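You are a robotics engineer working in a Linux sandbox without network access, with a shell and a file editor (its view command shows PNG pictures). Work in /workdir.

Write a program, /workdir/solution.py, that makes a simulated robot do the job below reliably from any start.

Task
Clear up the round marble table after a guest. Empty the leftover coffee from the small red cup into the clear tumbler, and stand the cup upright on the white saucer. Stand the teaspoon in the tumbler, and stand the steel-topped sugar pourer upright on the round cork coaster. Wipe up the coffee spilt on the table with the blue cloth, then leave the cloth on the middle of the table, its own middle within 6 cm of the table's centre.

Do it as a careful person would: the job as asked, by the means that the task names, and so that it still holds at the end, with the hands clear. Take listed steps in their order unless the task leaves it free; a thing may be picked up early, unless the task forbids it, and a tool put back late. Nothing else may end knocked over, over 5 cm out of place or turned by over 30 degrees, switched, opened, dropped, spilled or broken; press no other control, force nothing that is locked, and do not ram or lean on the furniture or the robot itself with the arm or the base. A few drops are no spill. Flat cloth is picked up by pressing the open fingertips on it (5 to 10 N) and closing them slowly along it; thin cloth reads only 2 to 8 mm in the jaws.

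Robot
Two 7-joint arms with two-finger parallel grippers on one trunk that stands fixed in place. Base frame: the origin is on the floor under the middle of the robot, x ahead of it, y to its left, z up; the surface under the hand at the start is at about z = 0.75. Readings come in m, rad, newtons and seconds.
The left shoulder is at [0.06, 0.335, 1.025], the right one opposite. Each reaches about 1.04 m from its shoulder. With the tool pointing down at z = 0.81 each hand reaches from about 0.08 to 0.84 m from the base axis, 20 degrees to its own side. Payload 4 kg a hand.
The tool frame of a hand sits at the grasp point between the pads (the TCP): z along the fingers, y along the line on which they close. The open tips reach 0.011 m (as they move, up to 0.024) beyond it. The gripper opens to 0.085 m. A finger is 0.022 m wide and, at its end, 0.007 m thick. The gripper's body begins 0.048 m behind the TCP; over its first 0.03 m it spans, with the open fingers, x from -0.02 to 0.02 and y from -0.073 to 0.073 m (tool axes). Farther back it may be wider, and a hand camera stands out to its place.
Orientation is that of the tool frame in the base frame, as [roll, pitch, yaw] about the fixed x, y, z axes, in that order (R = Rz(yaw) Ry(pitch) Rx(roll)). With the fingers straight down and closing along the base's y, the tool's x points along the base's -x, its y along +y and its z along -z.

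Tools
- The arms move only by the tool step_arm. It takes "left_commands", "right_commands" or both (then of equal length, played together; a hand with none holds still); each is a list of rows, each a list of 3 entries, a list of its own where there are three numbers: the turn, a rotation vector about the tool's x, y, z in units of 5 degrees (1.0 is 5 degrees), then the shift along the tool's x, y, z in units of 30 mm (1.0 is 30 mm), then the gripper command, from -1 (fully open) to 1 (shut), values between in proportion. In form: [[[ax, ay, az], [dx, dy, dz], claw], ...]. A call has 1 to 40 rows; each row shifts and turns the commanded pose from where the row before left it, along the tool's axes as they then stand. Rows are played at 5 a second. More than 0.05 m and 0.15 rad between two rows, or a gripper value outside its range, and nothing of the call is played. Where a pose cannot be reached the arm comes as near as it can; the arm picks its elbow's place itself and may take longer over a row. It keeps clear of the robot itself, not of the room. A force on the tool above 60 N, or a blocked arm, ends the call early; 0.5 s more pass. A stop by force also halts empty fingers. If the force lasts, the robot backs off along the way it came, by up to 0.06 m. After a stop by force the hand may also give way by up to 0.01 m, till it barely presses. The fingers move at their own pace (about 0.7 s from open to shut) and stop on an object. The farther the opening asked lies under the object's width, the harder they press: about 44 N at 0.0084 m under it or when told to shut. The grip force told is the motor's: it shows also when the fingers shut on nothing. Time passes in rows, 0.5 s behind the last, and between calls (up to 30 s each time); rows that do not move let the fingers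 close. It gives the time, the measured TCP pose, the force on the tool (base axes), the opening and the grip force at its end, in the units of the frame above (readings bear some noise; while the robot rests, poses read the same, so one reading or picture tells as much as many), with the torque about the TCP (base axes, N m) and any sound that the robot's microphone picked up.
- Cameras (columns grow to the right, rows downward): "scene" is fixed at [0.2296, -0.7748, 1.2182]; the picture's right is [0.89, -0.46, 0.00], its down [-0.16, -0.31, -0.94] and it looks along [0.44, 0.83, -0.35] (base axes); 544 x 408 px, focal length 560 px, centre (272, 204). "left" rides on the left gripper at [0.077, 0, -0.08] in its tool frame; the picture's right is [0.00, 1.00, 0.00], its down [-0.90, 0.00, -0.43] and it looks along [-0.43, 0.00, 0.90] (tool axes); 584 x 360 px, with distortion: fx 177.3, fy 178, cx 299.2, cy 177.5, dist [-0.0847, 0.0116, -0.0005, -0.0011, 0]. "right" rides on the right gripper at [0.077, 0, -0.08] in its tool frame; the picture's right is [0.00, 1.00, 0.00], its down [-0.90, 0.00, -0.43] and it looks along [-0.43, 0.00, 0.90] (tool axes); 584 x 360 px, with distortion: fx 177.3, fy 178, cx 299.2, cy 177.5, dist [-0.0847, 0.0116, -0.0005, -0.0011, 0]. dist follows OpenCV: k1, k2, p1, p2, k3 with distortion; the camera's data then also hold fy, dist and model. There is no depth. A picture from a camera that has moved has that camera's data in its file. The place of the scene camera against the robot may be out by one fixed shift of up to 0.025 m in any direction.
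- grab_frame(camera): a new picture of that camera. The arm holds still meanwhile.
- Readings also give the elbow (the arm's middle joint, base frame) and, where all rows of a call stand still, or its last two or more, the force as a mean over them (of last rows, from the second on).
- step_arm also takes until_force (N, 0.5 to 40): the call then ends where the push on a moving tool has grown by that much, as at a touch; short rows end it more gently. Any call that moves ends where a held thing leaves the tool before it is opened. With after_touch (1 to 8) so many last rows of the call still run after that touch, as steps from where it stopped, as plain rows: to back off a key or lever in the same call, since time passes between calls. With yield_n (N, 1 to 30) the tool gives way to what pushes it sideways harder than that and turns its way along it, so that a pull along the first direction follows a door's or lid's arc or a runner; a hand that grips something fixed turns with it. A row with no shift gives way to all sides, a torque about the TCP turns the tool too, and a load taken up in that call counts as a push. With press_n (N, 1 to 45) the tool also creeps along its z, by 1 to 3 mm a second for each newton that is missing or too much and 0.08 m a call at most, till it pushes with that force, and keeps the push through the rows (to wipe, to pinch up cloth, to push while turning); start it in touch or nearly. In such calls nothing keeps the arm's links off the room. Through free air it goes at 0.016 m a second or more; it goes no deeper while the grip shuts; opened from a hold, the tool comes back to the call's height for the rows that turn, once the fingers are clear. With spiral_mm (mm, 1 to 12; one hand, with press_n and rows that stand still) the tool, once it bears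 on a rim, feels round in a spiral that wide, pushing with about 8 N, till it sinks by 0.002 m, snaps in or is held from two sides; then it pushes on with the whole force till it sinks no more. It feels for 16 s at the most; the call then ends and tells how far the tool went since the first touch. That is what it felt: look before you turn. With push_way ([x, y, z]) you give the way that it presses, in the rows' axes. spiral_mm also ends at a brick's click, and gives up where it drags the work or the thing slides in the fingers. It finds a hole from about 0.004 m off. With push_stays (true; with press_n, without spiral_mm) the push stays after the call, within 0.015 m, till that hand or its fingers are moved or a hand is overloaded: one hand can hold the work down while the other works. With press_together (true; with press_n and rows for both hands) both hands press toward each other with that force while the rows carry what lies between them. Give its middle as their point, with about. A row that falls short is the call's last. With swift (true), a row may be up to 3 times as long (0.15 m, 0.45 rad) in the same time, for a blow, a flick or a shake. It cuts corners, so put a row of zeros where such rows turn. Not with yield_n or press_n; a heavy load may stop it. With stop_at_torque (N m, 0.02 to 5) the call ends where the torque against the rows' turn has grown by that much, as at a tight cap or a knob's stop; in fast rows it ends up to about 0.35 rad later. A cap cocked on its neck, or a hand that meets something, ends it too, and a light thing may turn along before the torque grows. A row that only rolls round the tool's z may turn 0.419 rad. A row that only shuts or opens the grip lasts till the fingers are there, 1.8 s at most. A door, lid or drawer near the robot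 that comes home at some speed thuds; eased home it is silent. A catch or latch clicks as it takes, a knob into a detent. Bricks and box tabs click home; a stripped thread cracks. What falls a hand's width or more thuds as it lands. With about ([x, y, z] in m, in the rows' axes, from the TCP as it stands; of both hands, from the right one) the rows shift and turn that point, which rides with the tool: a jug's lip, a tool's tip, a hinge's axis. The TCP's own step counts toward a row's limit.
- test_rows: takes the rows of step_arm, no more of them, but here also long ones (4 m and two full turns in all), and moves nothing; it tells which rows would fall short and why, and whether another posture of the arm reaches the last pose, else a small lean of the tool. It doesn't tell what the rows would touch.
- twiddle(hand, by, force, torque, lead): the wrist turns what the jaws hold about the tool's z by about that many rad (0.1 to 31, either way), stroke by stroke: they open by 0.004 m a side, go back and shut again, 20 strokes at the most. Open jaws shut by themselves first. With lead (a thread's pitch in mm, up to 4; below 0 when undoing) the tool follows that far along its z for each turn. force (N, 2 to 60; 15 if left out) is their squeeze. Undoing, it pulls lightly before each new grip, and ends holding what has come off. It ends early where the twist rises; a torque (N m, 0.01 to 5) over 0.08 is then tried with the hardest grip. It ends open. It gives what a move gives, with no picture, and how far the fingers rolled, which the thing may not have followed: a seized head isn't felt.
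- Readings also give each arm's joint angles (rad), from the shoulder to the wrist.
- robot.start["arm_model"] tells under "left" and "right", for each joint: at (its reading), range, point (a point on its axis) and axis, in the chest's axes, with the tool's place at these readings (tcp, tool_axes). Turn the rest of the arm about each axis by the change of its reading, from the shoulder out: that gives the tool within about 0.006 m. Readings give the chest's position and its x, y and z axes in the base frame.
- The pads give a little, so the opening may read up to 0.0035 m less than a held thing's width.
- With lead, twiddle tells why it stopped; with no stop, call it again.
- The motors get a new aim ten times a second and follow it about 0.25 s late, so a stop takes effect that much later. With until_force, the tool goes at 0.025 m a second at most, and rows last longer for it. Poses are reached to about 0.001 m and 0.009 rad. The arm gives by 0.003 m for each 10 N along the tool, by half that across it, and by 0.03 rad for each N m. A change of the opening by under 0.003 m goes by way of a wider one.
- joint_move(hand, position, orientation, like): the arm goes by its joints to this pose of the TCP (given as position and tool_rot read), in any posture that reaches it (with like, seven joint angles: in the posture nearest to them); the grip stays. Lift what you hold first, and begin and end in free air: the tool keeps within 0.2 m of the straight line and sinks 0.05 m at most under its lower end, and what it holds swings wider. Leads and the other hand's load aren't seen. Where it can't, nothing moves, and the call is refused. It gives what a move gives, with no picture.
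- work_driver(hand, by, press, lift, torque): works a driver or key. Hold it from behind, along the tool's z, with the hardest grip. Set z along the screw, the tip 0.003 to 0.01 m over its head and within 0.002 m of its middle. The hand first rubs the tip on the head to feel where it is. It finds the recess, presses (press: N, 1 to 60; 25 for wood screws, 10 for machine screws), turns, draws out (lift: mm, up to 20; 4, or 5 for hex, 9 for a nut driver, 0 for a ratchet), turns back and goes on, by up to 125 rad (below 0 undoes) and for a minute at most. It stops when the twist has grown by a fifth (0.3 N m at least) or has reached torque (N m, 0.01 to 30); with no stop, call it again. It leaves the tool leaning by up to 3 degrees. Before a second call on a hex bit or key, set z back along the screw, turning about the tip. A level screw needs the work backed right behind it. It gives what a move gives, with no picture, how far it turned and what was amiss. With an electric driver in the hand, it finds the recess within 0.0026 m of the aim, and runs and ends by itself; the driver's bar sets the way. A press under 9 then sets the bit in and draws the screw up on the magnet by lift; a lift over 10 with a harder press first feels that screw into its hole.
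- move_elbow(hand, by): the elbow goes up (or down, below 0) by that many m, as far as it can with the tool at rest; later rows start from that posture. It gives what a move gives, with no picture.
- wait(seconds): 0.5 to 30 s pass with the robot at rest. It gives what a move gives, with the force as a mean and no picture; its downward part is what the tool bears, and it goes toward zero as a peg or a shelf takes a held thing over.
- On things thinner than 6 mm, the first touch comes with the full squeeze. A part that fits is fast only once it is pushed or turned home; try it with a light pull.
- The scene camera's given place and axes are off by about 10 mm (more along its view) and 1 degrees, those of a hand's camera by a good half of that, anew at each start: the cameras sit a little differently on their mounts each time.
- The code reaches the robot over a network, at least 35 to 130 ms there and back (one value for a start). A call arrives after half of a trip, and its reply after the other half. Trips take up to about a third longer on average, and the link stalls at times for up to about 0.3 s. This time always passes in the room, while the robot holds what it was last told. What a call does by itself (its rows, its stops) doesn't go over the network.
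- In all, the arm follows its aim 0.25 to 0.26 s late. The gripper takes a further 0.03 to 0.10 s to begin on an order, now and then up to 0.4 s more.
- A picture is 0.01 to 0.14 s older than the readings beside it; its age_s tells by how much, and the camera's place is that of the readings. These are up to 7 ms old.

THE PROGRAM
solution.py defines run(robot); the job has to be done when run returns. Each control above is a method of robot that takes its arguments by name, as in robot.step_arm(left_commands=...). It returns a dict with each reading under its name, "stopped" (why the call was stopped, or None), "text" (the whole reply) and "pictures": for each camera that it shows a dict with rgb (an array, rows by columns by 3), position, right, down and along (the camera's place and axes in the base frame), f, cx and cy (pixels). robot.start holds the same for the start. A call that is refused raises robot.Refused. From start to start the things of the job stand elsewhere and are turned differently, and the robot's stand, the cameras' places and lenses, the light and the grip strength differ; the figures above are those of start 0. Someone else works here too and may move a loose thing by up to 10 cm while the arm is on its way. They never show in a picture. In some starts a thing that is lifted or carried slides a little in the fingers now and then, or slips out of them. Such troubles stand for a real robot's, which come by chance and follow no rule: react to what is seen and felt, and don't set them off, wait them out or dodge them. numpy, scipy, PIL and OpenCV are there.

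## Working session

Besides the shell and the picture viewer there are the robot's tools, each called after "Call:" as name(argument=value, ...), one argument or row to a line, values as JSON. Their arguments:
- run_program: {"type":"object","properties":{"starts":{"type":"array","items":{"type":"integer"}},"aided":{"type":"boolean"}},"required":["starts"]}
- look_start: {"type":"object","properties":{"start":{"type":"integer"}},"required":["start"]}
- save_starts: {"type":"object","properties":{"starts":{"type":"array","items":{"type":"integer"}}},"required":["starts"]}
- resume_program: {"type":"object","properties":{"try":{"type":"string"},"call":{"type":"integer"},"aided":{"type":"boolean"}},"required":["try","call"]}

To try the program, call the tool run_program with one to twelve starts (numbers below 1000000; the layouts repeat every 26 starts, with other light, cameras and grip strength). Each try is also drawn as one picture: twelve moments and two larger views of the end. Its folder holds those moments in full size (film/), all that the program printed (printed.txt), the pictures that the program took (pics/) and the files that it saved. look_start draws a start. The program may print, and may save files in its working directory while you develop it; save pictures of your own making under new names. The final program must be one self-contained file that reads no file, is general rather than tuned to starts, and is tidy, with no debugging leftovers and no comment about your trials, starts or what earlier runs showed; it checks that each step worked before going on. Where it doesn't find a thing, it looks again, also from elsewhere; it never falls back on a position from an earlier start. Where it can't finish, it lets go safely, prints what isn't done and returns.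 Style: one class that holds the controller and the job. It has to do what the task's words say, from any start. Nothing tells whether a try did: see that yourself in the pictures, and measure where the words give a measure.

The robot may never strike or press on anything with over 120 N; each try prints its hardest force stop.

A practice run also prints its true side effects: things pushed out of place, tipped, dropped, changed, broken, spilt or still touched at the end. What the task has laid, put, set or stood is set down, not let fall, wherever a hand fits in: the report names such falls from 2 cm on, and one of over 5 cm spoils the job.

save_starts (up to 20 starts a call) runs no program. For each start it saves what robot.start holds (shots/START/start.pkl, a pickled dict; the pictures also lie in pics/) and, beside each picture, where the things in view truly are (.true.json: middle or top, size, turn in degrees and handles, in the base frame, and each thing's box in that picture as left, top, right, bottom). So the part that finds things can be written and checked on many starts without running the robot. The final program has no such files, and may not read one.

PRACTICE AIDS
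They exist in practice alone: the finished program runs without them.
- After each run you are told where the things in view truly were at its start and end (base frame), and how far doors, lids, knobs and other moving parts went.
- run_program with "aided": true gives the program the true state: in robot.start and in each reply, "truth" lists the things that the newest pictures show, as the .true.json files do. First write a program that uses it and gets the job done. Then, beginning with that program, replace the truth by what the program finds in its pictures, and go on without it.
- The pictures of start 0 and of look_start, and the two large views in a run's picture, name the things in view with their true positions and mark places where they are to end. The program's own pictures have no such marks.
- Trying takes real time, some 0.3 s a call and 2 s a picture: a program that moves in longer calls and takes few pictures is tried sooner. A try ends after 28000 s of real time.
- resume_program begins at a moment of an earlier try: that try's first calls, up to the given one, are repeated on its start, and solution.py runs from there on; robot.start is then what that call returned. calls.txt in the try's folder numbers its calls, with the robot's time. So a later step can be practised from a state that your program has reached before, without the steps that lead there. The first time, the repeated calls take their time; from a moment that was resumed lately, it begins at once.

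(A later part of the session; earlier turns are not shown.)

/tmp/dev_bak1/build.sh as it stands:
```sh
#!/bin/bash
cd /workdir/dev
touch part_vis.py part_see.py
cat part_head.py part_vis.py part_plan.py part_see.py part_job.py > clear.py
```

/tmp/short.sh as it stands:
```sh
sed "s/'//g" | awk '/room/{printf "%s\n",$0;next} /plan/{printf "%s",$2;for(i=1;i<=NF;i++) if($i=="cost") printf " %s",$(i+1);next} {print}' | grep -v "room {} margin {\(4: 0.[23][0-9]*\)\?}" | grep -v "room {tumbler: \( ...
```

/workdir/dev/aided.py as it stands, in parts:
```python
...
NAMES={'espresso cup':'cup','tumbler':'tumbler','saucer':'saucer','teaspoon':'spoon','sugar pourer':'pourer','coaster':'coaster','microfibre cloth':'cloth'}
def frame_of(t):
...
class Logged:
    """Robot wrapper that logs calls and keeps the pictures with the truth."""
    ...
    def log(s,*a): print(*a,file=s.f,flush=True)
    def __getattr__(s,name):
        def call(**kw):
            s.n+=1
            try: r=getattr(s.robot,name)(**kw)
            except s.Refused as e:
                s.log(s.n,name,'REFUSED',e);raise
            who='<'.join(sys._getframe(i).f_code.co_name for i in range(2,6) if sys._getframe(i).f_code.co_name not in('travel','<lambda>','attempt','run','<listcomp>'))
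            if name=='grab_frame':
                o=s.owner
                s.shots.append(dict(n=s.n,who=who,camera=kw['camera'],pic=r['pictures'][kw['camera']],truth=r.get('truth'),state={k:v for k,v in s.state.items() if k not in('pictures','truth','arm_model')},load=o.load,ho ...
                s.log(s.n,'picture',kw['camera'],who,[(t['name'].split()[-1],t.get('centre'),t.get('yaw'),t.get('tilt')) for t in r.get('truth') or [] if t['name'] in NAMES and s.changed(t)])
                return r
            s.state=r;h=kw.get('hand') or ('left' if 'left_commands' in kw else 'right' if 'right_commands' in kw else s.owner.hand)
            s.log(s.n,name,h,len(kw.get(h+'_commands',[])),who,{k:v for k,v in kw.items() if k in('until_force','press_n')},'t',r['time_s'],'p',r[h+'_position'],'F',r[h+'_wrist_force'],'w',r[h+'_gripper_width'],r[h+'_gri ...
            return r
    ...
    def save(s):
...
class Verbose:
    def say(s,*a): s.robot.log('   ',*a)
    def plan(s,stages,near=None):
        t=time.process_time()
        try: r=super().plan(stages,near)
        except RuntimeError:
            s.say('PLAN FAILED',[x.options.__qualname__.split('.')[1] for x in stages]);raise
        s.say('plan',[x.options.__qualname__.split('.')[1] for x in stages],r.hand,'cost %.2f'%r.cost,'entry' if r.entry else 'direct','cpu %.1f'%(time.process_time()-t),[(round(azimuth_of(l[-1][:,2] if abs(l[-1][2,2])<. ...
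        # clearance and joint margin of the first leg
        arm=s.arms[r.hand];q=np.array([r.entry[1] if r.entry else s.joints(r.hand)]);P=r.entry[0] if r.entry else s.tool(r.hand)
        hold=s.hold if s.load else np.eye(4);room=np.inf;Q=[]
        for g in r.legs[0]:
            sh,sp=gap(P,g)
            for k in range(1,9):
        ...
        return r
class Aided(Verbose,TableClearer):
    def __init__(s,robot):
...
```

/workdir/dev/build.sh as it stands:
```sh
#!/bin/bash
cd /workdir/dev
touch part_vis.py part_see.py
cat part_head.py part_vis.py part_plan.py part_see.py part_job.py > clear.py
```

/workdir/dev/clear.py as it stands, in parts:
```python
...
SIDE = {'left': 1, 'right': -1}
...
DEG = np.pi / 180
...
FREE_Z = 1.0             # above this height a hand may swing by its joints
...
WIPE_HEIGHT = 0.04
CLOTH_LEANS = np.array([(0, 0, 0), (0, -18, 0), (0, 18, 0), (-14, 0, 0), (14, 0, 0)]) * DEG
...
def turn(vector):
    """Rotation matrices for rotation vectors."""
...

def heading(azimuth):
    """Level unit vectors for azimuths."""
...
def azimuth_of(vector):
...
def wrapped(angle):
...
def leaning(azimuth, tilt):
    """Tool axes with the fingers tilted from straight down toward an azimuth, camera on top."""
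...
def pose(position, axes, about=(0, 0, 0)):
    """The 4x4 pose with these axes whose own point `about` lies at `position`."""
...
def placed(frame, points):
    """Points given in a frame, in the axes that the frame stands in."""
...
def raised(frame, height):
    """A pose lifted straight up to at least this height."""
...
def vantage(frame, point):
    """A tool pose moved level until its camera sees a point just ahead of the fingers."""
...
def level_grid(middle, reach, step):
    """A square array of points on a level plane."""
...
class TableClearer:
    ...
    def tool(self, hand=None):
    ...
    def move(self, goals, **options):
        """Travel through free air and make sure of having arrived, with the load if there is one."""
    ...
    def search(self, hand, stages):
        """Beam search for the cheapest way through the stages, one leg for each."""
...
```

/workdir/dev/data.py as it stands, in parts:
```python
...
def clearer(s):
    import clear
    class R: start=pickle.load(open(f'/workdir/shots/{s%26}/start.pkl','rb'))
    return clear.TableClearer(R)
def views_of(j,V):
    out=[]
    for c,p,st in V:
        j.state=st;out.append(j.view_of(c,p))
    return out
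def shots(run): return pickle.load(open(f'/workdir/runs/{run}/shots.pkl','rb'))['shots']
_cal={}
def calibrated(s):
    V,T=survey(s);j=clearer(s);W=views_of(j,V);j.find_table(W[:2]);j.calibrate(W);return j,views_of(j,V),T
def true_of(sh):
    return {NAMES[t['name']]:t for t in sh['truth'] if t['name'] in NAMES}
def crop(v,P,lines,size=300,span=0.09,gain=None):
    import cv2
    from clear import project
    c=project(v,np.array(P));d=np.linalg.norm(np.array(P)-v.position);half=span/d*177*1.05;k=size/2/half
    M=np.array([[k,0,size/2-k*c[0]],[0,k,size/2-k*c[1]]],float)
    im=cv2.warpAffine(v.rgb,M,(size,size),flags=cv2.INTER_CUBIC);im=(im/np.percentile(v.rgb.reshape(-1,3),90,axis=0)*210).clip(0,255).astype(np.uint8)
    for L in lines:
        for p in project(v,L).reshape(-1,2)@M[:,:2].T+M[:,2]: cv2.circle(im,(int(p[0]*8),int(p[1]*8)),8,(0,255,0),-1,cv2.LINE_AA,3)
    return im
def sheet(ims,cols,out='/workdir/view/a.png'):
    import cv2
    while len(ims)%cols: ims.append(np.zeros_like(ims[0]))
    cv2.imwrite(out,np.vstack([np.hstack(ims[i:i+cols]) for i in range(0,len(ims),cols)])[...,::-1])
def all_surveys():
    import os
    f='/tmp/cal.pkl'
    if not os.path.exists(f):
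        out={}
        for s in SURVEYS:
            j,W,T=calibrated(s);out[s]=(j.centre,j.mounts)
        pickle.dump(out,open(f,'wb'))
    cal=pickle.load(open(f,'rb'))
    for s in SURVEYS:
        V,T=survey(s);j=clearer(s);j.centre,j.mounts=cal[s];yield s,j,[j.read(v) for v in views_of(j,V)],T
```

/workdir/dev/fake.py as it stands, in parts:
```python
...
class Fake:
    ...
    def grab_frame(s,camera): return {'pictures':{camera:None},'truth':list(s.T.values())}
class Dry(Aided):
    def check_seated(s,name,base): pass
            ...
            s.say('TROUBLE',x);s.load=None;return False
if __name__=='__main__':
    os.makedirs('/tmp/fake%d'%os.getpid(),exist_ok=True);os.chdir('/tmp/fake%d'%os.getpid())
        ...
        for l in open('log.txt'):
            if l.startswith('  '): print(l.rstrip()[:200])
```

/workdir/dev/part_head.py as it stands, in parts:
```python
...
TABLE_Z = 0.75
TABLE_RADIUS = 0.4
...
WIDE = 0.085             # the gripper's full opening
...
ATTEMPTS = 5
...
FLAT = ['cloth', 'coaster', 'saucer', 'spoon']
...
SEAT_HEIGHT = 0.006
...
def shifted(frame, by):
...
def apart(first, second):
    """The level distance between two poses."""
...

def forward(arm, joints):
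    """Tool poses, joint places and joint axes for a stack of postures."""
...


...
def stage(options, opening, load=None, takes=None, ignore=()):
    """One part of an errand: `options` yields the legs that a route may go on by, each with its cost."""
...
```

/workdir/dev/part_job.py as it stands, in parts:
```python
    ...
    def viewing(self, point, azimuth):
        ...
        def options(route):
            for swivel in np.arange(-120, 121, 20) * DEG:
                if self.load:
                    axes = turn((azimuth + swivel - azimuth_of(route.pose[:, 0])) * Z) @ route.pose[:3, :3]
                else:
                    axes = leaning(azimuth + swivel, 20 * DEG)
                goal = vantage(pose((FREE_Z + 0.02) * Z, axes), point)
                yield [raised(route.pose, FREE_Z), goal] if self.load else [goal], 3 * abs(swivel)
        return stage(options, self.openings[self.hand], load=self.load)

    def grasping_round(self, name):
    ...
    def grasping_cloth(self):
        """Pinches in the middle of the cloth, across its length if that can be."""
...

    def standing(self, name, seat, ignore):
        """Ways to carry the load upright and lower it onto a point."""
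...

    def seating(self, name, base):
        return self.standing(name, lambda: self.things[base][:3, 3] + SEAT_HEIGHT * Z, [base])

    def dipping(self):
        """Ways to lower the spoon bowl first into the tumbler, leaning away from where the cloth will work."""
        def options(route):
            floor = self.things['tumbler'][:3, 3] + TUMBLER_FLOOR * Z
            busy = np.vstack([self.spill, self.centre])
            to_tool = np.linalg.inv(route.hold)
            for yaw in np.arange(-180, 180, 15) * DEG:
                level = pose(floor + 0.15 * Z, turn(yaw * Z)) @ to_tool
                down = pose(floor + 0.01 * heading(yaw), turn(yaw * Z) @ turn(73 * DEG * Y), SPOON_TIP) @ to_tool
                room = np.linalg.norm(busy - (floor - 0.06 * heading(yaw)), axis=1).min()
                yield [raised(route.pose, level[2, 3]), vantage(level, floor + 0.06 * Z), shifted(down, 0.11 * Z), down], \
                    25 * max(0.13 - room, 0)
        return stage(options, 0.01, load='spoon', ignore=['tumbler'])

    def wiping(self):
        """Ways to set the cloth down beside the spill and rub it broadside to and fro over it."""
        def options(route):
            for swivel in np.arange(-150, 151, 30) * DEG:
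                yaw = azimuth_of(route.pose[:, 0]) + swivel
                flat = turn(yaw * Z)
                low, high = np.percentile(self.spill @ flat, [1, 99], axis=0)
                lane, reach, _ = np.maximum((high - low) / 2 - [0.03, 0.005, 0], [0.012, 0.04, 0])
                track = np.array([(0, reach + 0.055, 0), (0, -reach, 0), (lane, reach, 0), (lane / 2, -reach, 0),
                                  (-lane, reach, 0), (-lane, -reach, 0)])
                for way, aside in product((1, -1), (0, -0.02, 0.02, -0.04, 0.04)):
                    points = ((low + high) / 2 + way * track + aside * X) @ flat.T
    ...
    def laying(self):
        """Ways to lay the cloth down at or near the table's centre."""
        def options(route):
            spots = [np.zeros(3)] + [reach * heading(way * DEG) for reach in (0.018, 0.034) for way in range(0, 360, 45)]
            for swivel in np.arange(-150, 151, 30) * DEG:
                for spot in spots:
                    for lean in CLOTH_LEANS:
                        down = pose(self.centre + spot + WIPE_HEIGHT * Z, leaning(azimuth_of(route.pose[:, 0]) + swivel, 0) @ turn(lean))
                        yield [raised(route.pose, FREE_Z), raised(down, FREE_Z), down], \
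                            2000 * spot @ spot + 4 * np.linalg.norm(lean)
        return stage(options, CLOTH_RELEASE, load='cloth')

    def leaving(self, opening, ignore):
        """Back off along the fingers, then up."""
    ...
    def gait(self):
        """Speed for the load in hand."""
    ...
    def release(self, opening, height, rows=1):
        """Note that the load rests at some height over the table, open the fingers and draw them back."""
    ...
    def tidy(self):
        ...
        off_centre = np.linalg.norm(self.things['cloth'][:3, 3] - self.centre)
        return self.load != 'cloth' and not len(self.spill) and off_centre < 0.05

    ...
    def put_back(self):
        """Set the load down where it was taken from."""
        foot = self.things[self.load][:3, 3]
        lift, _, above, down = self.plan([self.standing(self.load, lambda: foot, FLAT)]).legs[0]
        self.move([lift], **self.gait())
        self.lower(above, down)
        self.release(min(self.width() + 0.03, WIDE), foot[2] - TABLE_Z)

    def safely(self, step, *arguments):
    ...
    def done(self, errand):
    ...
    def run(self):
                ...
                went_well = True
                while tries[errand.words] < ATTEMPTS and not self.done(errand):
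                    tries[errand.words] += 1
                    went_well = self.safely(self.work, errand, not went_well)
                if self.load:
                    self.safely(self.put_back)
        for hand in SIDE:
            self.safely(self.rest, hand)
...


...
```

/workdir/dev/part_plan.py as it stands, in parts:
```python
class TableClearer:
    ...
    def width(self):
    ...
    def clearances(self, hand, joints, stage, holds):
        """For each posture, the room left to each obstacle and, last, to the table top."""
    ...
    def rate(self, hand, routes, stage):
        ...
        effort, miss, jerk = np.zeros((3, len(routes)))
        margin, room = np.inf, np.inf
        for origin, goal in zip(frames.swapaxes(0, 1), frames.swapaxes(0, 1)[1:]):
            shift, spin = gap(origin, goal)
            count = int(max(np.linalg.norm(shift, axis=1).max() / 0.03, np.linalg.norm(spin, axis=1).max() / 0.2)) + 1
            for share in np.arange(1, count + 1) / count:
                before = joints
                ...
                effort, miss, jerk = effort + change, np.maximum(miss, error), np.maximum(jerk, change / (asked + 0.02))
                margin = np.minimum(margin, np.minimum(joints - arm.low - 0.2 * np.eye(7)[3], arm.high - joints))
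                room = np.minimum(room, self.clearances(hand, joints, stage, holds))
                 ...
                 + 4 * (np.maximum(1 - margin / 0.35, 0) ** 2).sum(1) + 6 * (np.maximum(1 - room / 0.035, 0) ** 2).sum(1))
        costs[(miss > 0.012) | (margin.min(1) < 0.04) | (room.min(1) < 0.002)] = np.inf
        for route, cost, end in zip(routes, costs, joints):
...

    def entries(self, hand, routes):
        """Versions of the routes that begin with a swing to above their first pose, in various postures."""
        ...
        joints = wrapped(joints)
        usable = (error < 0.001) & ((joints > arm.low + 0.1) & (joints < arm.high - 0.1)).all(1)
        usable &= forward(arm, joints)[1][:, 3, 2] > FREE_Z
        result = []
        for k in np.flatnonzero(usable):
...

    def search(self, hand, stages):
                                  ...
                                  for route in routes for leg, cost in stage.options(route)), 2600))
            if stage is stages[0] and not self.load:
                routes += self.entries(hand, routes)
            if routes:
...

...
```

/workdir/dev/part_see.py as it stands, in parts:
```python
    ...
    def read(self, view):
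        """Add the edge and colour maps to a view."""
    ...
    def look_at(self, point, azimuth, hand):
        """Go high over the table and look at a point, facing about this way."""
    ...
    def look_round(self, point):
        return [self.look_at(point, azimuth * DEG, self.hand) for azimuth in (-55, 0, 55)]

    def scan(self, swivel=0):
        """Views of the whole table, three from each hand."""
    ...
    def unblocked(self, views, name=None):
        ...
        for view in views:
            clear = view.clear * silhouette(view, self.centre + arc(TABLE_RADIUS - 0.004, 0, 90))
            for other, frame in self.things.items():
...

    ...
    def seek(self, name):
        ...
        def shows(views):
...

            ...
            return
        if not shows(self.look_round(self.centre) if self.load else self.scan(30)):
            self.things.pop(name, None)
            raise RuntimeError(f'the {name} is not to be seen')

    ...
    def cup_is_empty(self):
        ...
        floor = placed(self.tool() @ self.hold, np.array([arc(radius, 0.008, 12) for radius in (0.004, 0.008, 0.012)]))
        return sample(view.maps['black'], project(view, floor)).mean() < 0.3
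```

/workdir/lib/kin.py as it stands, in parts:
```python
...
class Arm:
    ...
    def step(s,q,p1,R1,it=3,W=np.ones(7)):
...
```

View /workdir/view/a.png

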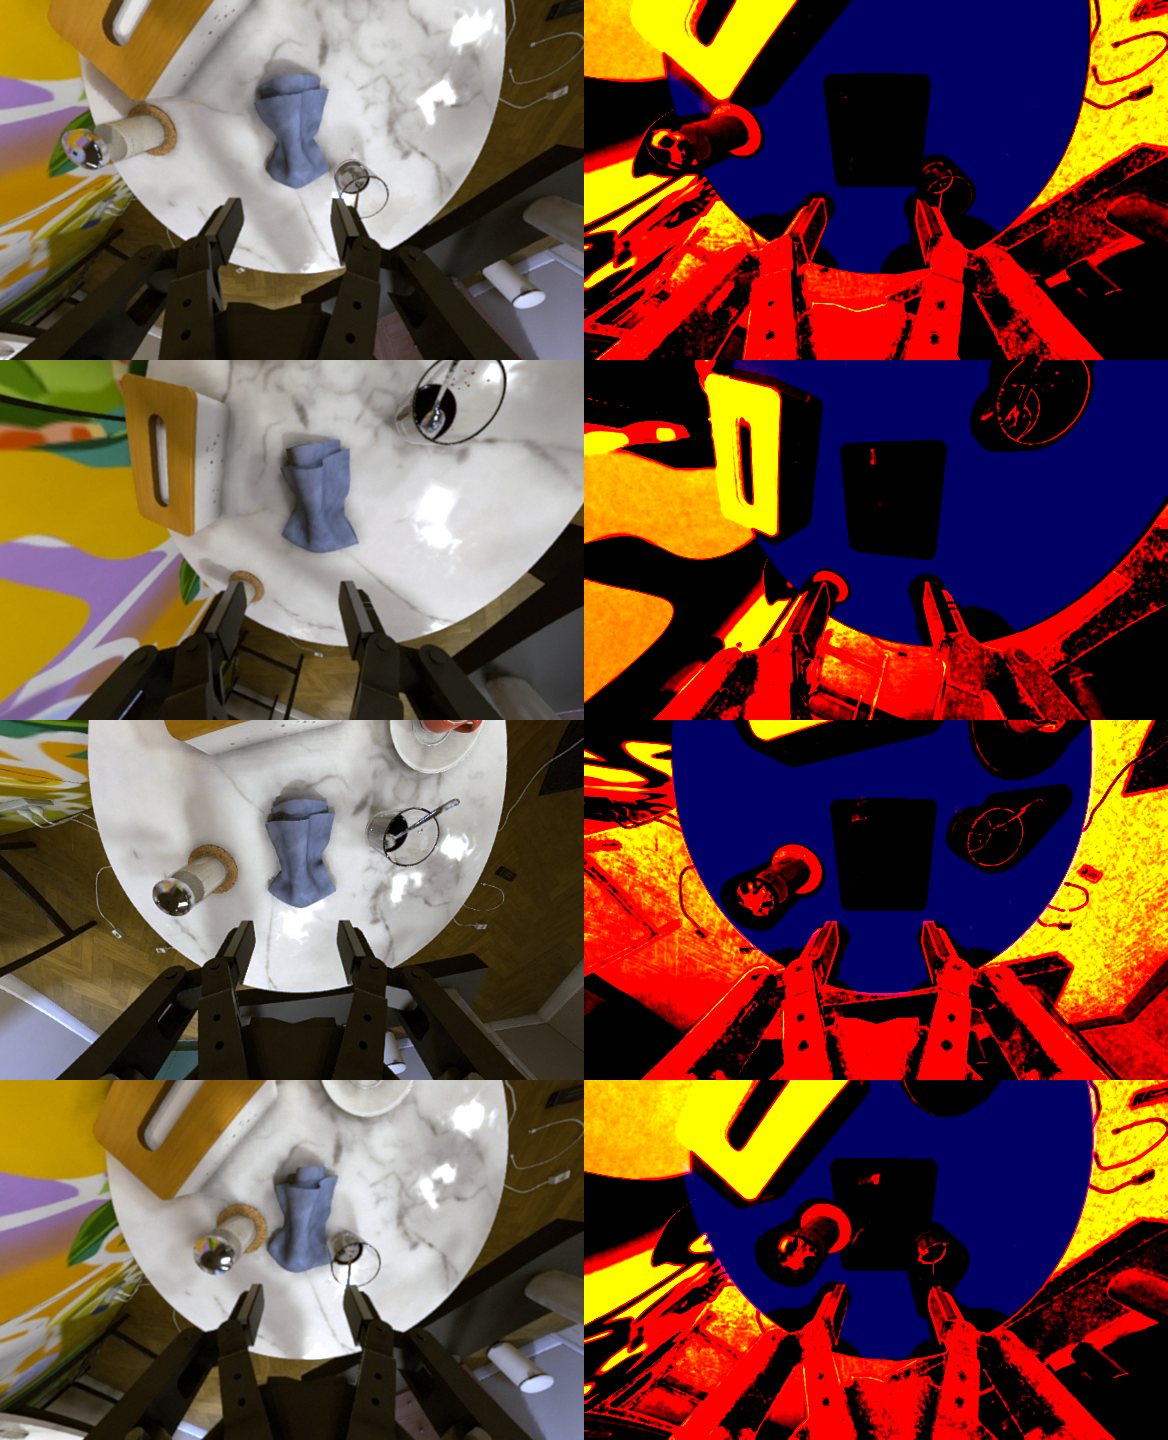

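```bash
cd /workdir; export OMP_NUM_THREADS=1; sed -i 's/arc(TABLE_RADIUS - 0.004, 0, 90)/arc(TABLE_RADIUS - 0.008, 0, 90)/; s/floor)).mean() < 0.3/floor)).mean() < 0.25/' dev/part_see.py; bash dev/build.sh
python - <<'E'
p='dev/aided.py';s=open(p).read()
s=s[:s.index('class Aided')]
s=s.replace('def plan(s,stages,near=None)','def plan(s,stages,near=None)')
s=s.replace("""s.log(s.n,'picture',kw['camera'],who,""","""o.note(r)
                s.log(s.n,'picture',kw['camera'],who,""")
s=s.replace("things=dict(o.things),hand=o.hand,centre=o.centre)","things=dict(o.things),hand=o.hand,centre=o.centre,mounts=dict(o.mounts),spill=o.spill)")
s+='''import clear
MERITS=[]
_bf=clear.best_fit
def _logged_fit(views,look,spots):
    f,m=_bf(views,look,spots);MERITS.append(round(float(m),2));return f,m
clear.best_fit=_logged_fit
class Watched(Verbose,TableClearer):
    """The real perception; the truth is only written to the log."""
    def __init__(s,robot):
        s.T={};super().__init__(Logged(robot,s));s.note(robot.start)
    def note(s,r):
        for t in r.get('truth') or []: s.T[NAMES.get(t['name'],t['name'])]=t
    def err(s,n,f):
        if f is None: return 'NONE'
        if n not in s.T or n not in NAMES.values(): return str(f[:2,3].round(3))
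        g=frame_of(s.T[n]);e='%.0f,%.0f'%tuple((f-g)[:2,3]*1e3)
        return e+(' y%.0f'%(wrapped(azimuth_of(f[:,0])-azimuth_of(g[:,0]))/DEG) if n in('cup','spoon') else '')
    def fit(s,name,views,reach):
        MERITS.clear();f=super().fit(name,views,reach);s.fits.append('%s %s %s'%(name[:3],s.err(name,f),'/'.join(map(str,MERITS))));return f
    fits=[]
    def told(s,what,r): s.say(what,r,'|',' | '.join(s.fits));s.fits=[];return r
    def locate(s,views,wanted): return s.told('LOCATE %d'%len(views),super().locate(views,wanted))
    def confirm(s,name,view): return s.told('CONFIRM',super().confirm(name,view))
    def undisturbed(s,view): return s.told('UNDISTURBED',super().undisturbed(view))
    def cup_is_empty(s): return s.told('EMPTY',super().cup_is_empty())
    def spoon_stands(s,v): MERITS.clear();r=super().spoon_stands(v);return s.told('STANDS %s'%MERITS,r)
    def find_spill(s,*a): super().find_spill(*a);s.say('SPILL',len(s.spill),(s.spill.mean(0)-s.centre).round(3) if len(s.spill) else '')
    def calibrate(s,v): super().calibrate(v);s.say('CALIBRATED',(s.centre-s.T['round marble table']['top']).round(4) if s.T else s.centre,{k:(m*1e3).round() for k,m in s.mounts.items()})
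    def look(s):
        v=super().look()
        if s.load in('cup','pourer','spoon') and s.load in s.T:
            t=s.T[s.load];f=s.tool()@s.hold;c=placed(f,np.array({'cup':(.012,0,.028),'pourer':(0,0,.0675),'spoon':(0,0,.007)}[s.load]))
            s.say('INHAND',s.load,((np.array(t['centre'])-c)*1e3).round(),'tilt',t.get('tilt'),'yaw %.0f'%(wrapped(t['yaw']*DEG-azimuth_of(f[:,0]))/DEG) if s.load!='pourer' else '')
        return v
    def safely(s,step,*a):
        def wrap(*a):
            try: step(*a)
            except Exception as e: s.say('TROUBLE',repr(e));raise
        return super().safely(wrap,*a)
def run(robot):
    j=Watched(robot)
    try: j.run()
    finally: j.robot.save();print('cpu %.0f s'%time.process_time())
'''
open(p,'w').write(s)
p='dev/fake.py';s=open(p).read()
a=s.index('class Dry');b=s.index("if __name__")
s=s[:a]+'''class Dry(Watched):
    wiped=False
    def look(s): return None
    def survey(s):
        s.centre=np.array(s.T['round marble table']['top'])
        for n,t in s.T.items():
            if n in NAMES.values(): s.things[n]=frame_of(t)
        s.things['tissue box']=pose(s.centre+[0.247,0,0],np.eye(3))
        a=np.linspace(0,6.28,40);s.spill=s.centre+[-.284,-.04,0]+heading(a)*[.039,.047,0];s.scan()
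    def confirm(s,name,view): return True
    def undisturbed(s,view): return True
    def cup_is_empty(s): return True
    def locate(s,*a): return []
    def find_spill(s,*a): s.spill=[];s.say('cloth off',np.linalg.norm(s.things['cloth'][:2,3]-s.centre[:2]).round(3))
    def spoon_stands(s,v):
        a=azimuth_of(-s.things.pop('spoon')[:,0]);s.things['standing spoon']=pose(s.things['tumbler'][:3,3]+.03*heading(a),turn(a*Z));return True
    def lower(s,above,down): s.move([above,down]);return True
    def approach(s,name,stages):
        if s.load and LOOKS: s.look_round(s.things[name][:3,3])
        return super().approach(name,stages)
LOOKS=int(os.environ.get('LOOKS',0))
'''+s[b:]
s=s.replace("if l.startswith('  '): print","if l.startswith('  ') and not('viewing' in l and 'FAILED' not in l and float(l.split('cost ')[1].split()[0])<4): print")
open(p,'w').write(s)
E
(python dev/fake.py 0 0 1 2 3 4 5 6 | bash /tmp/short.sh > /tmp/o1) & (LOOKS=1 python dev/fake.py 0 7 8 9 10 11 12 | bash /tmp/short.sh > /tmp/o2); wait; cat /tmp/o1 /tmp/o2 | grep -v "^ room {} margin {}"
```

```text
== start 0 time 181.6
[dipping, 1.79 room {table: 23} margin {}
 room {pourer: 26} margin {}
 cloth off 0.0
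== start 1 time 192.0
[wiping, 5.78 room {standing spoon: 13} margin {}
 cloth off 0.018
== start 2 time 185.4
[laying] 8.35 room {tumbler: 26, saucer: 12, pourer: 26, coaster: 10, standing spoon: 22} margin {}
 cloth off 0.018
== start 3 time 185.4
 cloth off 0.0
== start 4 time 181.4
[grasping_cloth, 8.65 room {standing spoon: 28} margin {}
[wiping, 8.10 room {standing spoon: 28} margin {}
[laying] 7.03 room {tumbler: 7, pourer: 16, coaster: 27, standing spoon: 28} margin {}
 room {pourer: 23} margin {}
 cloth off 0.018
== start 5 time 185.8
[grasping_spoon, 7.45 room {tumbler: 11} margin {}
 cloth off 0.0
== start 6 time 180.6
[dipping, 1.97 room {table: 23} margin {}
[laying] 5.38 room {tumbler: 11, pourer: 18} margin {}
 cloth off 0.018
== start 7 time 224.4
[viewing] 5.93 room {post: 12} margin {4: 0.28}
 room {post: 21} margin {4: 0.23}
[grasping_spoon, 3.84 room {} margin {7: 0.23}
[viewing] 5.13 room {} margin {7: 0.3}
 room {} margin {4: 0.18}
[laying] 4.69 room {tumbler: 28, standing spoon: 26} margin {}
 cloth off 0.03
Trouble: there is no clear way for the arm.
Trouble: there is no clear way for the arm.
Trouble: there is no clear way for the arm.
Trouble: there is no clear way for the arm.
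Trouble: there is no clear way for the arm.
Not done: empty the cup and stand it on the saucer.
== start 8 time 264.0
[viewing] 6.29 room {} margin {4: 0.13}
 room {post: 23} margin {4: 0.13}
 room {post: 23} margin {4: 0.09}
 PLAN FAILED [tipping, righting, standing, leaving]
 TROUBLE RuntimeError(there is no clear way for the arm)
[viewing] 6.90 room {} margin {4: 0.09}
 room {post: 23} margin {4: 0.14}
 room {post: 23} margin {4: 0.09}
[viewing] 6.87 room {} margin {4: 0.09}
 room {post: 23} margin {4: 0.14}
 room {post: 23} margin {4: 0.1}
 PLAN FAILED [tipping, righting, standing, leaving]
 TROUBLE RuntimeError(there is no clear way for the arm)
[viewing] 6.84 room {} margin {4: 0.09}
 room {post: 23} margin {4: 0.14}
 room {post: 23} margin {4: 0.1}
[viewing] 6.83 room {} margin {4: 0.09}
 room {post: 18} margin {4: 0.15}
[viewing] 4.10 room {post: 18} margin {4: 0.1}
 PLAN FAILED [tipping, righting, standing, leaving]
 TROUBLE RuntimeError(there is no clear way for the arm)
[viewing] 6.84 room {} margin {4: 0.1}
[viewing] 4.72 room {} margin {4: 0.08}
 room {} margin {4: 0.09}
[viewing] 6.84 room {} margin {4: 0.1}
[viewing] 4.71 room {} margin {4: 0.08}
 room {} margin {4: 0.09}
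 PLAN FAILED [tipping, righting, standing, leaving]
 TROUBLE RuntimeError(there is no clear way for the arm)
[viewing] 6.84 room {} margin {4: 0.1}
[viewing] 4.70 room {} margin {4: 0.08}
 room {} margin {4: 0.09}
[viewing] 6.83 room {} margin {4: 0.1}
[viewing] 4.70 room {} margin {4: 0.08}
 room {} margin {4: 0.09}
 PLAN FAILED [tipping, righting, standing, leaving]
 TROUBLE RuntimeError(there is no clear way for the arm)
 cloth off 0.018
Trouble: there is no clear way for the arm.
Trouble: there is no clear way for the arm.
Trouble: there is no clear way for the arm.
Trouble: there is no clear way for the arm.
Trouble: there is no clear way for the arm.
Not done: empty the cup and stand it on the saucer.
== start 9 time 213.8
[grasping_round, 13.68 room {tumbler: 15} margin {}
[viewing] 5.39 room {other: 7, post: 21} margin {}
[viewing] 9.83 room {other: 7, post: 21} margin {6: 0.13}
 PLAN FAILED [viewing]
 TROUBLE RuntimeError(there is no clear way for the arm)
[viewing] 6.71 room {other: 7, post: 21} margin {6: 0.13}
[viewing] 9.85 room {other: 7, post: 21} margin {6: 0.13}
 PLAN FAILED [viewing]
 TROUBLE RuntimeError(there is no clear way for the arm)
[viewing] 6.73 room {other: 7, post: 20} margin {6: 0.13}
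[viewing] 9.87 room {other: 7, post: 20} margin {6: 0.13}
 PLAN FAILED [viewing]
 TROUBLE RuntimeError(there is no clear way for the arm)
[viewing] 6.75 room {other: 7, post: 20} margin {6: 0.13}
[viewing] 9.90 room {other: 7, post: 20} margin {6: 0.13}
 PLAN FAILED [viewing]
 TROUBLE RuntimeError(there is no clear way for the arm)
[viewing] 6.78 room {other: 7, post: 20} margin {6: 0.13}
[viewing] 9.92 room {other: 7, post: 20} margin {6: 0.13}
 PLAN FAILED [viewing]
 TROUBLE RuntimeError(there is no clear way for the arm)
[standing] 6.39 room {other: 11, tumbler: 19} margin {6: 0.13}
[laying] 4.35 room {cup: 26} margin {}
 cloth off 0.035
Trouble: there is no clear way for the arm.
Trouble: there is no clear way for the arm.
Trouble: there is no clear way for the arm.
Trouble: there is no clear way for the arm.
Trouble: there is no clear way for the arm.
Not done: empty the cup and stand it on the saucer.
== start 10 time 203.8
 room {} margin {1: 0.24, 4: 0.26}
 room {} margin {1: 0.29, 4: 0.19}
 PLAN FAILED [tipping, righting, standing, leaving]
 TROUBLE RuntimeError(there is no clear way for the arm)
 PLAN FAILED [viewing]
 TROUBLE RuntimeError(there is no clear way for the arm)
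 PLAN FAILED [viewing]
 TROUBLE RuntimeError(there is no clear way for the arm)
 PLAN FAILED [viewing]
 TROUBLE RuntimeError(there is no clear way for the arm)
 PLAN FAILED [viewing]
 TROUBLE RuntimeError(there is no clear way for the arm)
[standing] 5.08 room {} margin {4: 0.04}
[grasping_spoon, 3.17 room {tumbler: 29} margin {}
 cloth off 0.0
Trouble: there is no clear way for the arm.
Trouble: there is no clear way for the arm.
Trouble: there is no clear way for the arm.
== start 11 time 275.8
 room {post: 24} margin {}
 room {post: 24} margin {4: 0.21}
 PLAN FAILED [tipping, righting, standing, leaving]
 TROUBLE RuntimeError(there is no clear way for the arm)
 PLAN FAILED [tipping, righting, standing, leaving]
 TROUBLE RuntimeError(there is no clear way for the arm)
 PLAN FAILED [tipping, righting, standing, leaving]
 TROUBLE RuntimeError(there is no clear way for the arm)
[tipping, 7.31 room {tumbler: 14} margin {4: 0.25}
[dipping, 2.05 room {table: 23} margin {}
 room {standing spoon: 28} margin {}
[standing, 1.45 room {standing spoon: 28} margin {}
[laying] 4.38 room {tumbler: 23, coaster: 17} margin {}
 cloth off 0.001
== start 12 time 223.4
 room {} margin {6: 0.24}
 room {} margin {6: 0.24}
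[grasping_spoon, 3.47 room {tumbler: 28} margin {}
[dipping, 3.26 room {table: 21} margin {}
[viewing] 4.73 room {post: 29} margin {4: 0.28}
 cloth off 0.018
```

```bash
cd /workdir; export OMP_NUM_THREADS=1; python - <<'E'
def rep(a,b,n=1):
    global s
    assert s.count(a)>=1,a
    s=s.replace(a,b)
p='dev/part_see.py';s=open(p).read()
rep('''        return [self.look_at(point, azimuth * DEG, self.hand) for azimuth in (-55, 0, 55)]
''','''        """Three views of a point; a loaded hand turns less for them, and comes back."""
        if not self.load:
            return [self.look_at(point, azimuth * DEG, self.hand) for azimuth in (-55, 0, 55)]
        home = raised(self.tool(), FREE_Z)
        views = [self.look_at(point, azimuth_of(home[:, 0]) + swivel * DEG, self.hand) for swivel in (0, -20, 20)]
        self.move([home], **self.gait())
        return views
''')
rep('''        if not shows(self.look_round(self.centre) if self.load else self.scan(30)):
            self.things.pop(name, None)
''','''        if self.load or not shows(self.scan(30)):
            self.things.pop(name, None)
''')
open(p,'w').write(s)
p='dev/part_job.py';s=open(p).read()
rep('''            for swivel in np.arange(-120, 121, 20) * DEG:
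                if self.load:
                    axes = turn((azimuth + swivel - azimuth_of(route.pose[:, 0])) * Z) @ route.pose[:3, :3]
                else:
                    axes = leaning(azimuth + swivel, 20 * DEG)
                goal = vantage(pose((FREE_Z + 0.02) * Z, axes), point)
                yield [raised(route.pose, FREE_Z), goal] if self.load else [goal], 3 * abs(swivel)
''','''            for swivel in np.arange(-120, 121, 20) * DEG:
                if not self.load:
                    yield [vantage(pose((FREE_Z + 0.02) * Z, leaning(azimuth + swivel, 20 * DEG)), point)], 3 * abs(swivel)
                    continue
                axes = turn((azimuth + swivel - azimuth_of(route.pose[:, 0])) * Z) @ route.pose[:3, :3]
                for drop in (0, 0.04, 0.08):
                    goal = vantage(pose((FREE_Z - drop) * Z, axes), point)
                    yield [raised(route.pose, goal[2, 3]), goal], 3 * abs(swivel) + 12 * drop
''')
rep('''                    went_well = self.safely(self.work, errand, not went_well)
                if self.load:
                    self.safely(self.put_back)
''','''                    went_well = self.safely(self.work, errand, not went_well)
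                    if self.load:
                        self.safely(self.put_back)
''')
open(p,'w').write(s)
E
bash dev/build.sh
(LOOKS=1 python dev/fake.py 0 0 1 2 3 4 5 6 | bash /tmp/short.sh > /tmp/o1) & (LOOKS=1 python dev/fake.py 0 7 8 9 10 11 12 | bash /tmp/short.sh > /tmp/o2); wait; cat /tmp/o1 /tmp/o2 | grep  "==\|FAILED\|Not done"
```

```text
== start 0 time 229.4
Not done: stand the teaspoon in the tumbler; stand the sugar pourer on the coaster; wipe up the spill and leave the cloth in the middle.
== start 1 time 148.6
 PLAN FAILED [dipping, leaving]
 PLAN FAILED [standing]
 PLAN FAILED [viewing]
 PLAN FAILED [standing]
 PLAN FAILED [viewing]
 PLAN FAILED [standing]
 PLAN FAILED [viewing]
 PLAN FAILED [standing]
 PLAN FAILED [viewing]
 PLAN FAILED [standing]
 PLAN FAILED [viewing]
 PLAN FAILED [standing]
 PLAN FAILED [viewing]
 PLAN FAILED [standing]
 PLAN FAILED [viewing]
 PLAN FAILED [standing]
 PLAN FAILED [viewing]
 PLAN FAILED [standing]
 PLAN FAILED [viewing]
 PLAN FAILED [standing]
 PLAN FAILED [wiping, laying]
 PLAN FAILED [standing]
 PLAN FAILED [viewing]
 PLAN FAILED [standing]
 PLAN FAILED [viewing]
 PLAN FAILED [standing]
 PLAN FAILED [viewing]
 PLAN FAILED [standing]
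 PLAN FAILED [viewing]
 PLAN FAILED [standing]
== start 2 time 231.2
== start 3 time 227.0
== start 4 time 226.4
== start 5 time 229.8
== start 6 time 233.4
== start 7 time 230.8
== start 8 time 225.4
Not done: empty the cup and stand it on the saucer.
== start 9 time 334.6
 PLAN FAILED [tipping, righting, standing, leaving]
 PLAN FAILED [tipping, righting, standing, leaving]
 PLAN FAILED [tipping, righting, standing, leaving]
 PLAN FAILED [tipping, righting, standing, leaving]
 PLAN FAILED [tipping, righting, standing, leaving]
== start 10 time 225.2
== start 11 time 230.4
== start 12 time 235.4
```

```bash
cd /workdir; export OMP_NUM_THREADS=1; python - <<'E'
def rep(a,b,n=1):
    global s
    assert s.count(a)>=1,a
    s=s.replace(a,b)
p='dev/part_plan.py';s=open(p).read()
rep('''        margin, room = np.inf, np.inf
''','''        margin, room = np.inf, np.inf
        # A route that begins in a tight spot may leave it, so long as it gets no tighter.
        least_margin = np.minimum(joint_margins(arm, joints) - 0.01, 0.04)
        least_room = np.minimum(self.clearances(hand, joints, stage, holds) - 0.002, 0.002)
''')
rep("np.minimum(margin, np.minimum(joints - arm.low - 0.2 * np.eye(7)[3], arm.high - joints))","np.minimum(margin, joint_margins(arm, joints))")
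rep("(margin.min(1) < 0.04) | (room.min(1) < 0.002)]","(margin < least_margin).any(1) | (room < least_room).any(1)]")
rep("def entries(self, hand, routes):","def entries(self, hand, routes, stage):")
rep("self.entries(hand, routes)","self.entries(hand, routes, stage)")
rep('''        usable = (error < 0.001) & ((joints > arm.low + 0.1) & (joints < arm.high - 0.1)).all(1)
        usable &= forward(arm, joints)[1][:, 3, 2] > FREE_Z
''','''        usable = (error < 0.001) & (joint_margins(arm, joints).min(1) > 0.1) & (forward(arm, joints)[1][:, 3, 2] > FREE_Z)
        usable &= self.clearances(hand, joints, stage, None).min(1) > 0.01
''')
rep("            if stage is stages[0] and not self.load:","            if stage is stages[0] and routes and not self.load:")
open(p,'w').write(s)
p='dev/part_head.py';s=open(p).read()
rep('''def forward(arm''','''def joint_margins(arm, joints):
    """How far each joint is from its limits; the elbow is to stay a little bent."""
    return np.minimum(joints - arm.low - 0.2 * np.eye(7)[3], arm.high - joints)


def forward(arm''')
open(p,'w').write(s)
p='dev/part_job.py';s=open(p).read()
rep('''            for swivel in np.arange(-120, 121, 20) * DEG:
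                if not self.load:
                    yield [vantage(pose((FREE_Z + 0.02) * Z, leaning(azimuth + swivel, 20 * DEG)), point)], 3 * abs(swivel)
                    continue
                axes = turn((azimuth + swivel - azimuth_of(route.pose[:, 0])) * Z) @ route.pose[:3, :3]
                for drop in (0, 0.04, 0.08):
                    goal''','''            if not self.load:
                for swivel in np.arange(-120, 121, 20) * DEG:
                    yield [vantage(pose((FREE_Z + 0.02) * Z, leaning(azimuth + swivel, 20 * DEG)), point)], 3 * abs(swivel)
            else:
                for swivel, drop in product(np.array([-20, 0, 20]) * DEG, (0, 0.04, 0.08)):
                    axes = turn((azimuth + swivel - azimuth_of(route.pose[:, 0])) * Z) @ route.pose[:3, :3]
                    goal''')
a=s.index("    def standing(self");b=s.index("    def dipping(")
s=s[:a]+'''    def seating(self, name, base):
        """Ways to carry the load upright and lower it onto the saucer or the coaster."""
        def options(route):
            point = self.things[base][:3, 3] + SEAT_HEIGHT * Z
            yaw = azimuth_of((route.pose @ route.hold)[:, 0])
            for swivel in np.arange(-160, 161, 20) * DEG:
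                down = pose(point, turn((yaw + swivel) * Z)) @ np.linalg.inv(route.hold)
                for lift in (0.06, 0.11, 0.16):
                    above = shifted(down, lift * Z)
                    yield [raised(route.pose, above[2, 3]), vantage(above, point), above, down], 5 * lift
        return stage(options, 0.06, load=name, ignore=[base])

    def parking(self):
        """Ways to set the load down on a free, dry spot, near where it was taken from if that can be."""
        def options(route):
            origin = self.things[self.load]
            yaw = azimuth_of((route.pose @ route.hold)[:, 0])
            for point in level_grid(np.array([*origin[:2, 3], TABLE_Z]), 0.24, 0.04).reshape(-1, 3):
                wet = len(self.spill) and np.linalg.norm(self.spill - point, axis=1).min() < 0.08
                if wet or np.linalg.norm(point - self.centre) > TABLE_RADIUS - 0.06:
                    continue
                for swivel in (0, wrapped(azimuth_of(origin[:, 0]) - yaw), -0.6, 0.6):
                    down = pose(point, turn((yaw + swivel) * Z)) @ np.linalg.inv(route.hold)
                    above = shifted(down, 0.12 * Z)
                    yield [raised(route.pose, above[2, 3]), above, down], 15 * apart(down @ route.hold, origin)
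        return stage(options, self.width(), load=self.load)

'''+s[b:]
rep('''        """Set the load down where it was taken from."""
        foot = self.things[self.load][:3, 3]
        lift, _, above, down = self.plan([self.standing(self.load, lambda: foot, FLAT)]).legs[0]
        self.move([lift], **self.gait())
        self.lower(above, down)
        self.release(min(self.width() + 0.03, WIDE), foot[2] - TABLE_Z)
''','''        """Set the load down on the table, so that its errand can begin afresh."""
        opening = min(self.width() + 0.025, WIDE)
        lift, above, down = self.plan([self.parking(), self.leaving(opening, [self.load])]).legs[0]
        self.move([lift], **self.gait())
        self.lower(above, down)
        self.release(opening, 0)
''')
rep("while tries[errand.words] < ATTEMPTS and not self.done(errand):","while tries[errand.words] < ATTEMPTS and self.load in (None, errand.things[0]) and not self.done(errand):")
open(p,'w').write(s)
E
bash dev/build.sh
(LOOKS=1 python dev/fake.py 0 0 1 2 3 4 9 | bash /tmp/short.sh > /tmp/o1) & (python dev/fake.py 3 13 14 15 16 17 18 19 20 21 22 23 24 25 | bash /tmp/short.sh > /tmp/o2); wait; cat /tmp/o1 /tmp/o2 | grep  "==\|FAILED\|Not done" | uniq -c
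```

```text
      1 == start 0 time 229.8
      1 Not done: empty the cup and stand it on the saucer.
      1 == start 1 time 351.4
      5  PLAN FAILED [viewing]
      1 == start 2 time 259.4
      1  PLAN FAILED [viewing]
      1 == start 3 time 228.6
      1 Not done: empty the cup and stand it on the saucer.
      1 == start 4 time 303.4
      5  PLAN FAILED [viewing]
      1 Not done: empty the cup and stand it on the saucer.
      1 == start 9 time 350.6
      5  PLAN FAILED [viewing]
      1 == start 13 time 184.8
      1 == start 14 time 188.4
      1 Not done: wipe up the spill and leave the cloth in the middle.
      1 == start 15 time 176.2
      5  PLAN FAILED [grasping_cloth, wiping, laying]
      1 == start 16 time 184.6
      1 Not done: wipe up the spill and leave the cloth in the middle.
      1 == start 17 time 161.0
      5  PLAN FAILED [grasping_cloth, wiping, laying]
      1 == start 18 time 188.4
      1 == start 19 time 187.6
      1 == start 20 time 179.0
      1 == start 21 time 179.8
      1 == start 22 time 186.0
      1 == start 23 time 184.4
      1 == start 24 time 184.6
      1 == start 25 time 182.8
```

```bash
cd /workdir; export OMP_NUM_THREADS=1; python - <<'E'
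def rep(a,b,n=1):
    global s
    assert s.count(a)>=1,a
    s=s.replace(a,b)
p='dev/part_job.py';s=open(p).read()
rep('''        def options(route):
            if not self.load:
                for swivel in np.arange(-120''','''        def options(route):
            yield [raised(route.pose, FREE_Z)], 20
            if not self.load:
                for swivel in np.arange(-120''')
open(p,'w').write(s)
E
bash dev/build.sh
cat > /tmp/t8.py <<'E'
import sys;sys.path.insert(0,'/workdir/dev')
from fake import *
os.makedirs('/tmp/fk',exist_ok=True);os.chdir('/tmp/fk')
for n in map(int,sys.argv[2:]):
    f=Fake(n%13,int(sys.argv[1]),n);j=Dry(f)
    with contextlib.redirect_stdout(io.StringIO()): j.run()
    print(n,{k:((v[:2,3]-j.centre[:2])*100).round() for k,v in j.things.items()})
    S=[j.grasping_cloth(),j.wiping(),j.laying()]
    for h in SIDE: print(h,[j.search(h,S[:k]) is not None for k in (1,2,3)],j.search(h,[S[0],S[2]]) is not None)
E
python /tmp/t8.py 3 15 & python /tmp/t8.py 3 17; wait
```

```text
15 {'cup': array([ 3., -5.]), 'tumbler': array([-14.,  -6.]), 'saucer': array([ 3., -5.]), 'pourer': array([ 7., 10.]), 'coaster': array([ 7., 10.]), 'cloth': array([-18.,  15.]), 'tissue box': array([25.,  0.]), 'standing spoon': array([-11.,  -6.])}
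left [True, True, False] False
right [False, False, False] False
17 {'cup': array([ 13., -23.]), 'tumbler': array([-2.,  1.]), 'saucer': array([ 13., -23.]), 'pourer': array([ 9., 10.]), 'coaster': array([ 8., 10.]), 'cloth': array([-18.,  15.]), 'tissue box': array([25.,  0.]), 'standing spoon': array([-2.,  4.])}
left [True, True, False] False
right [True, True, False] False
```

```bash
cd /workdir; export OMP_NUM_THREADS=1; python - <<'E'
def rep(a,b,n=1):
    global s
    assert s.count(a)>=1,a
    s=s.replace(a,b)
p='dev/part_job.py';s=open(p).read()
rep('''            spots = [np.zeros(3)] + [reach * heading(way * DEG) for reach in (0.018, 0.034) for way in range(0, 360, 45)]
            for swivel in np.arange(-150, 151, 30) * DEG:
                for spot in spots:
                    for lean in CLOTH_LEANS:
                        down = pose(self.centre + spot + WIPE_HEIGHT * Z, leaning(azimuth_of(route.pose[:, 0]) + swivel, 0) @ turn(lean))
                        yield [raised(route.pose, FREE_Z), raised(down, FREE_Z), down], \\
                            2000 * spot @ spot + 4 * np.linalg.norm(lean)
''','''            spots = [np.zeros(3)] + [reach * heading(way * DEG) for reach in (0.018, 0.034, 0.046, 0.13) for way in range(0, 360, 45)]
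            for swivel, spot, lean in product(np.arange(-150, 151, 30) * DEG, spots, CLOTH_LEANS):
                down = pose(self.centre + spot + WIPE_HEIGHT * Z, leaning(azimuth_of(route.pose[:, 0]) + swivel, 0) @ turn(lean))
                yield [raised(route.pose, FREE_Z), raised(down, FREE_Z), down], 2000 * spot @ spot + 4 * np.linalg.norm(lean)
''')
rep("off_centre < 0.05","off_centre < 0.053")
open(p,'w').write(s)
E
bash dev/build.sh; python /tmp/t8.py 3 15
cat > solution.py <<'E'
import sys;sys.path.insert(0,'/workdir/dev')
from aided import run
E
```

```text
15 {'cup': array([ 3., -5.]), 'tumbler': array([-14.,  -6.]), 'saucer': array([ 3., -5.]), 'pourer': array([ 7., 10.]), 'coaster': array([ 7., 10.]), 'cloth': array([-9.,  9.]), 'tissue box': array([25.,  0.]), 'standing spoon': array([-11.,  -6.])}
Traceback (most recent call last):
  File "/tmp/t8.py", line 9, in <module>
    for h in SIDE: print(h,[j.search(h,S[:k]) is not None for k in (1,2,3)],j.search(h,[S[0],S[2]]) is not None)
                            ~~~~~~~~^^^^^^^^^
  File "/workdir/dev/clear.py", line 671, in search
    routes = list(islice((Record(**{**vars(route), 'legs': route.legs + [leg], 'cost': route.cost + cost})
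                          for route in routes for leg, cost in stage.options(route)), 2600))
  File "/workdir/dev/clear.py", line 672, in <genexpr>
    for route in routes for leg, cost in stage.options(route)), 2600))
                                         ~~~~~~~~~~~~~^^^^^^^
  File "/workdir/dev/clear.py", line 1033, in options
    low, high = np.percentile(self.spill @ flat, [1, 99], axis=0)
                              ~~~~~~~~~~~^~~~~~
ValueError: matmul: Input operand 1 has a mismatch in its core dimension 0, with gufunc signature (n?,k),(k,m?)->(n?,m?) (size 3 is different from 0)
```

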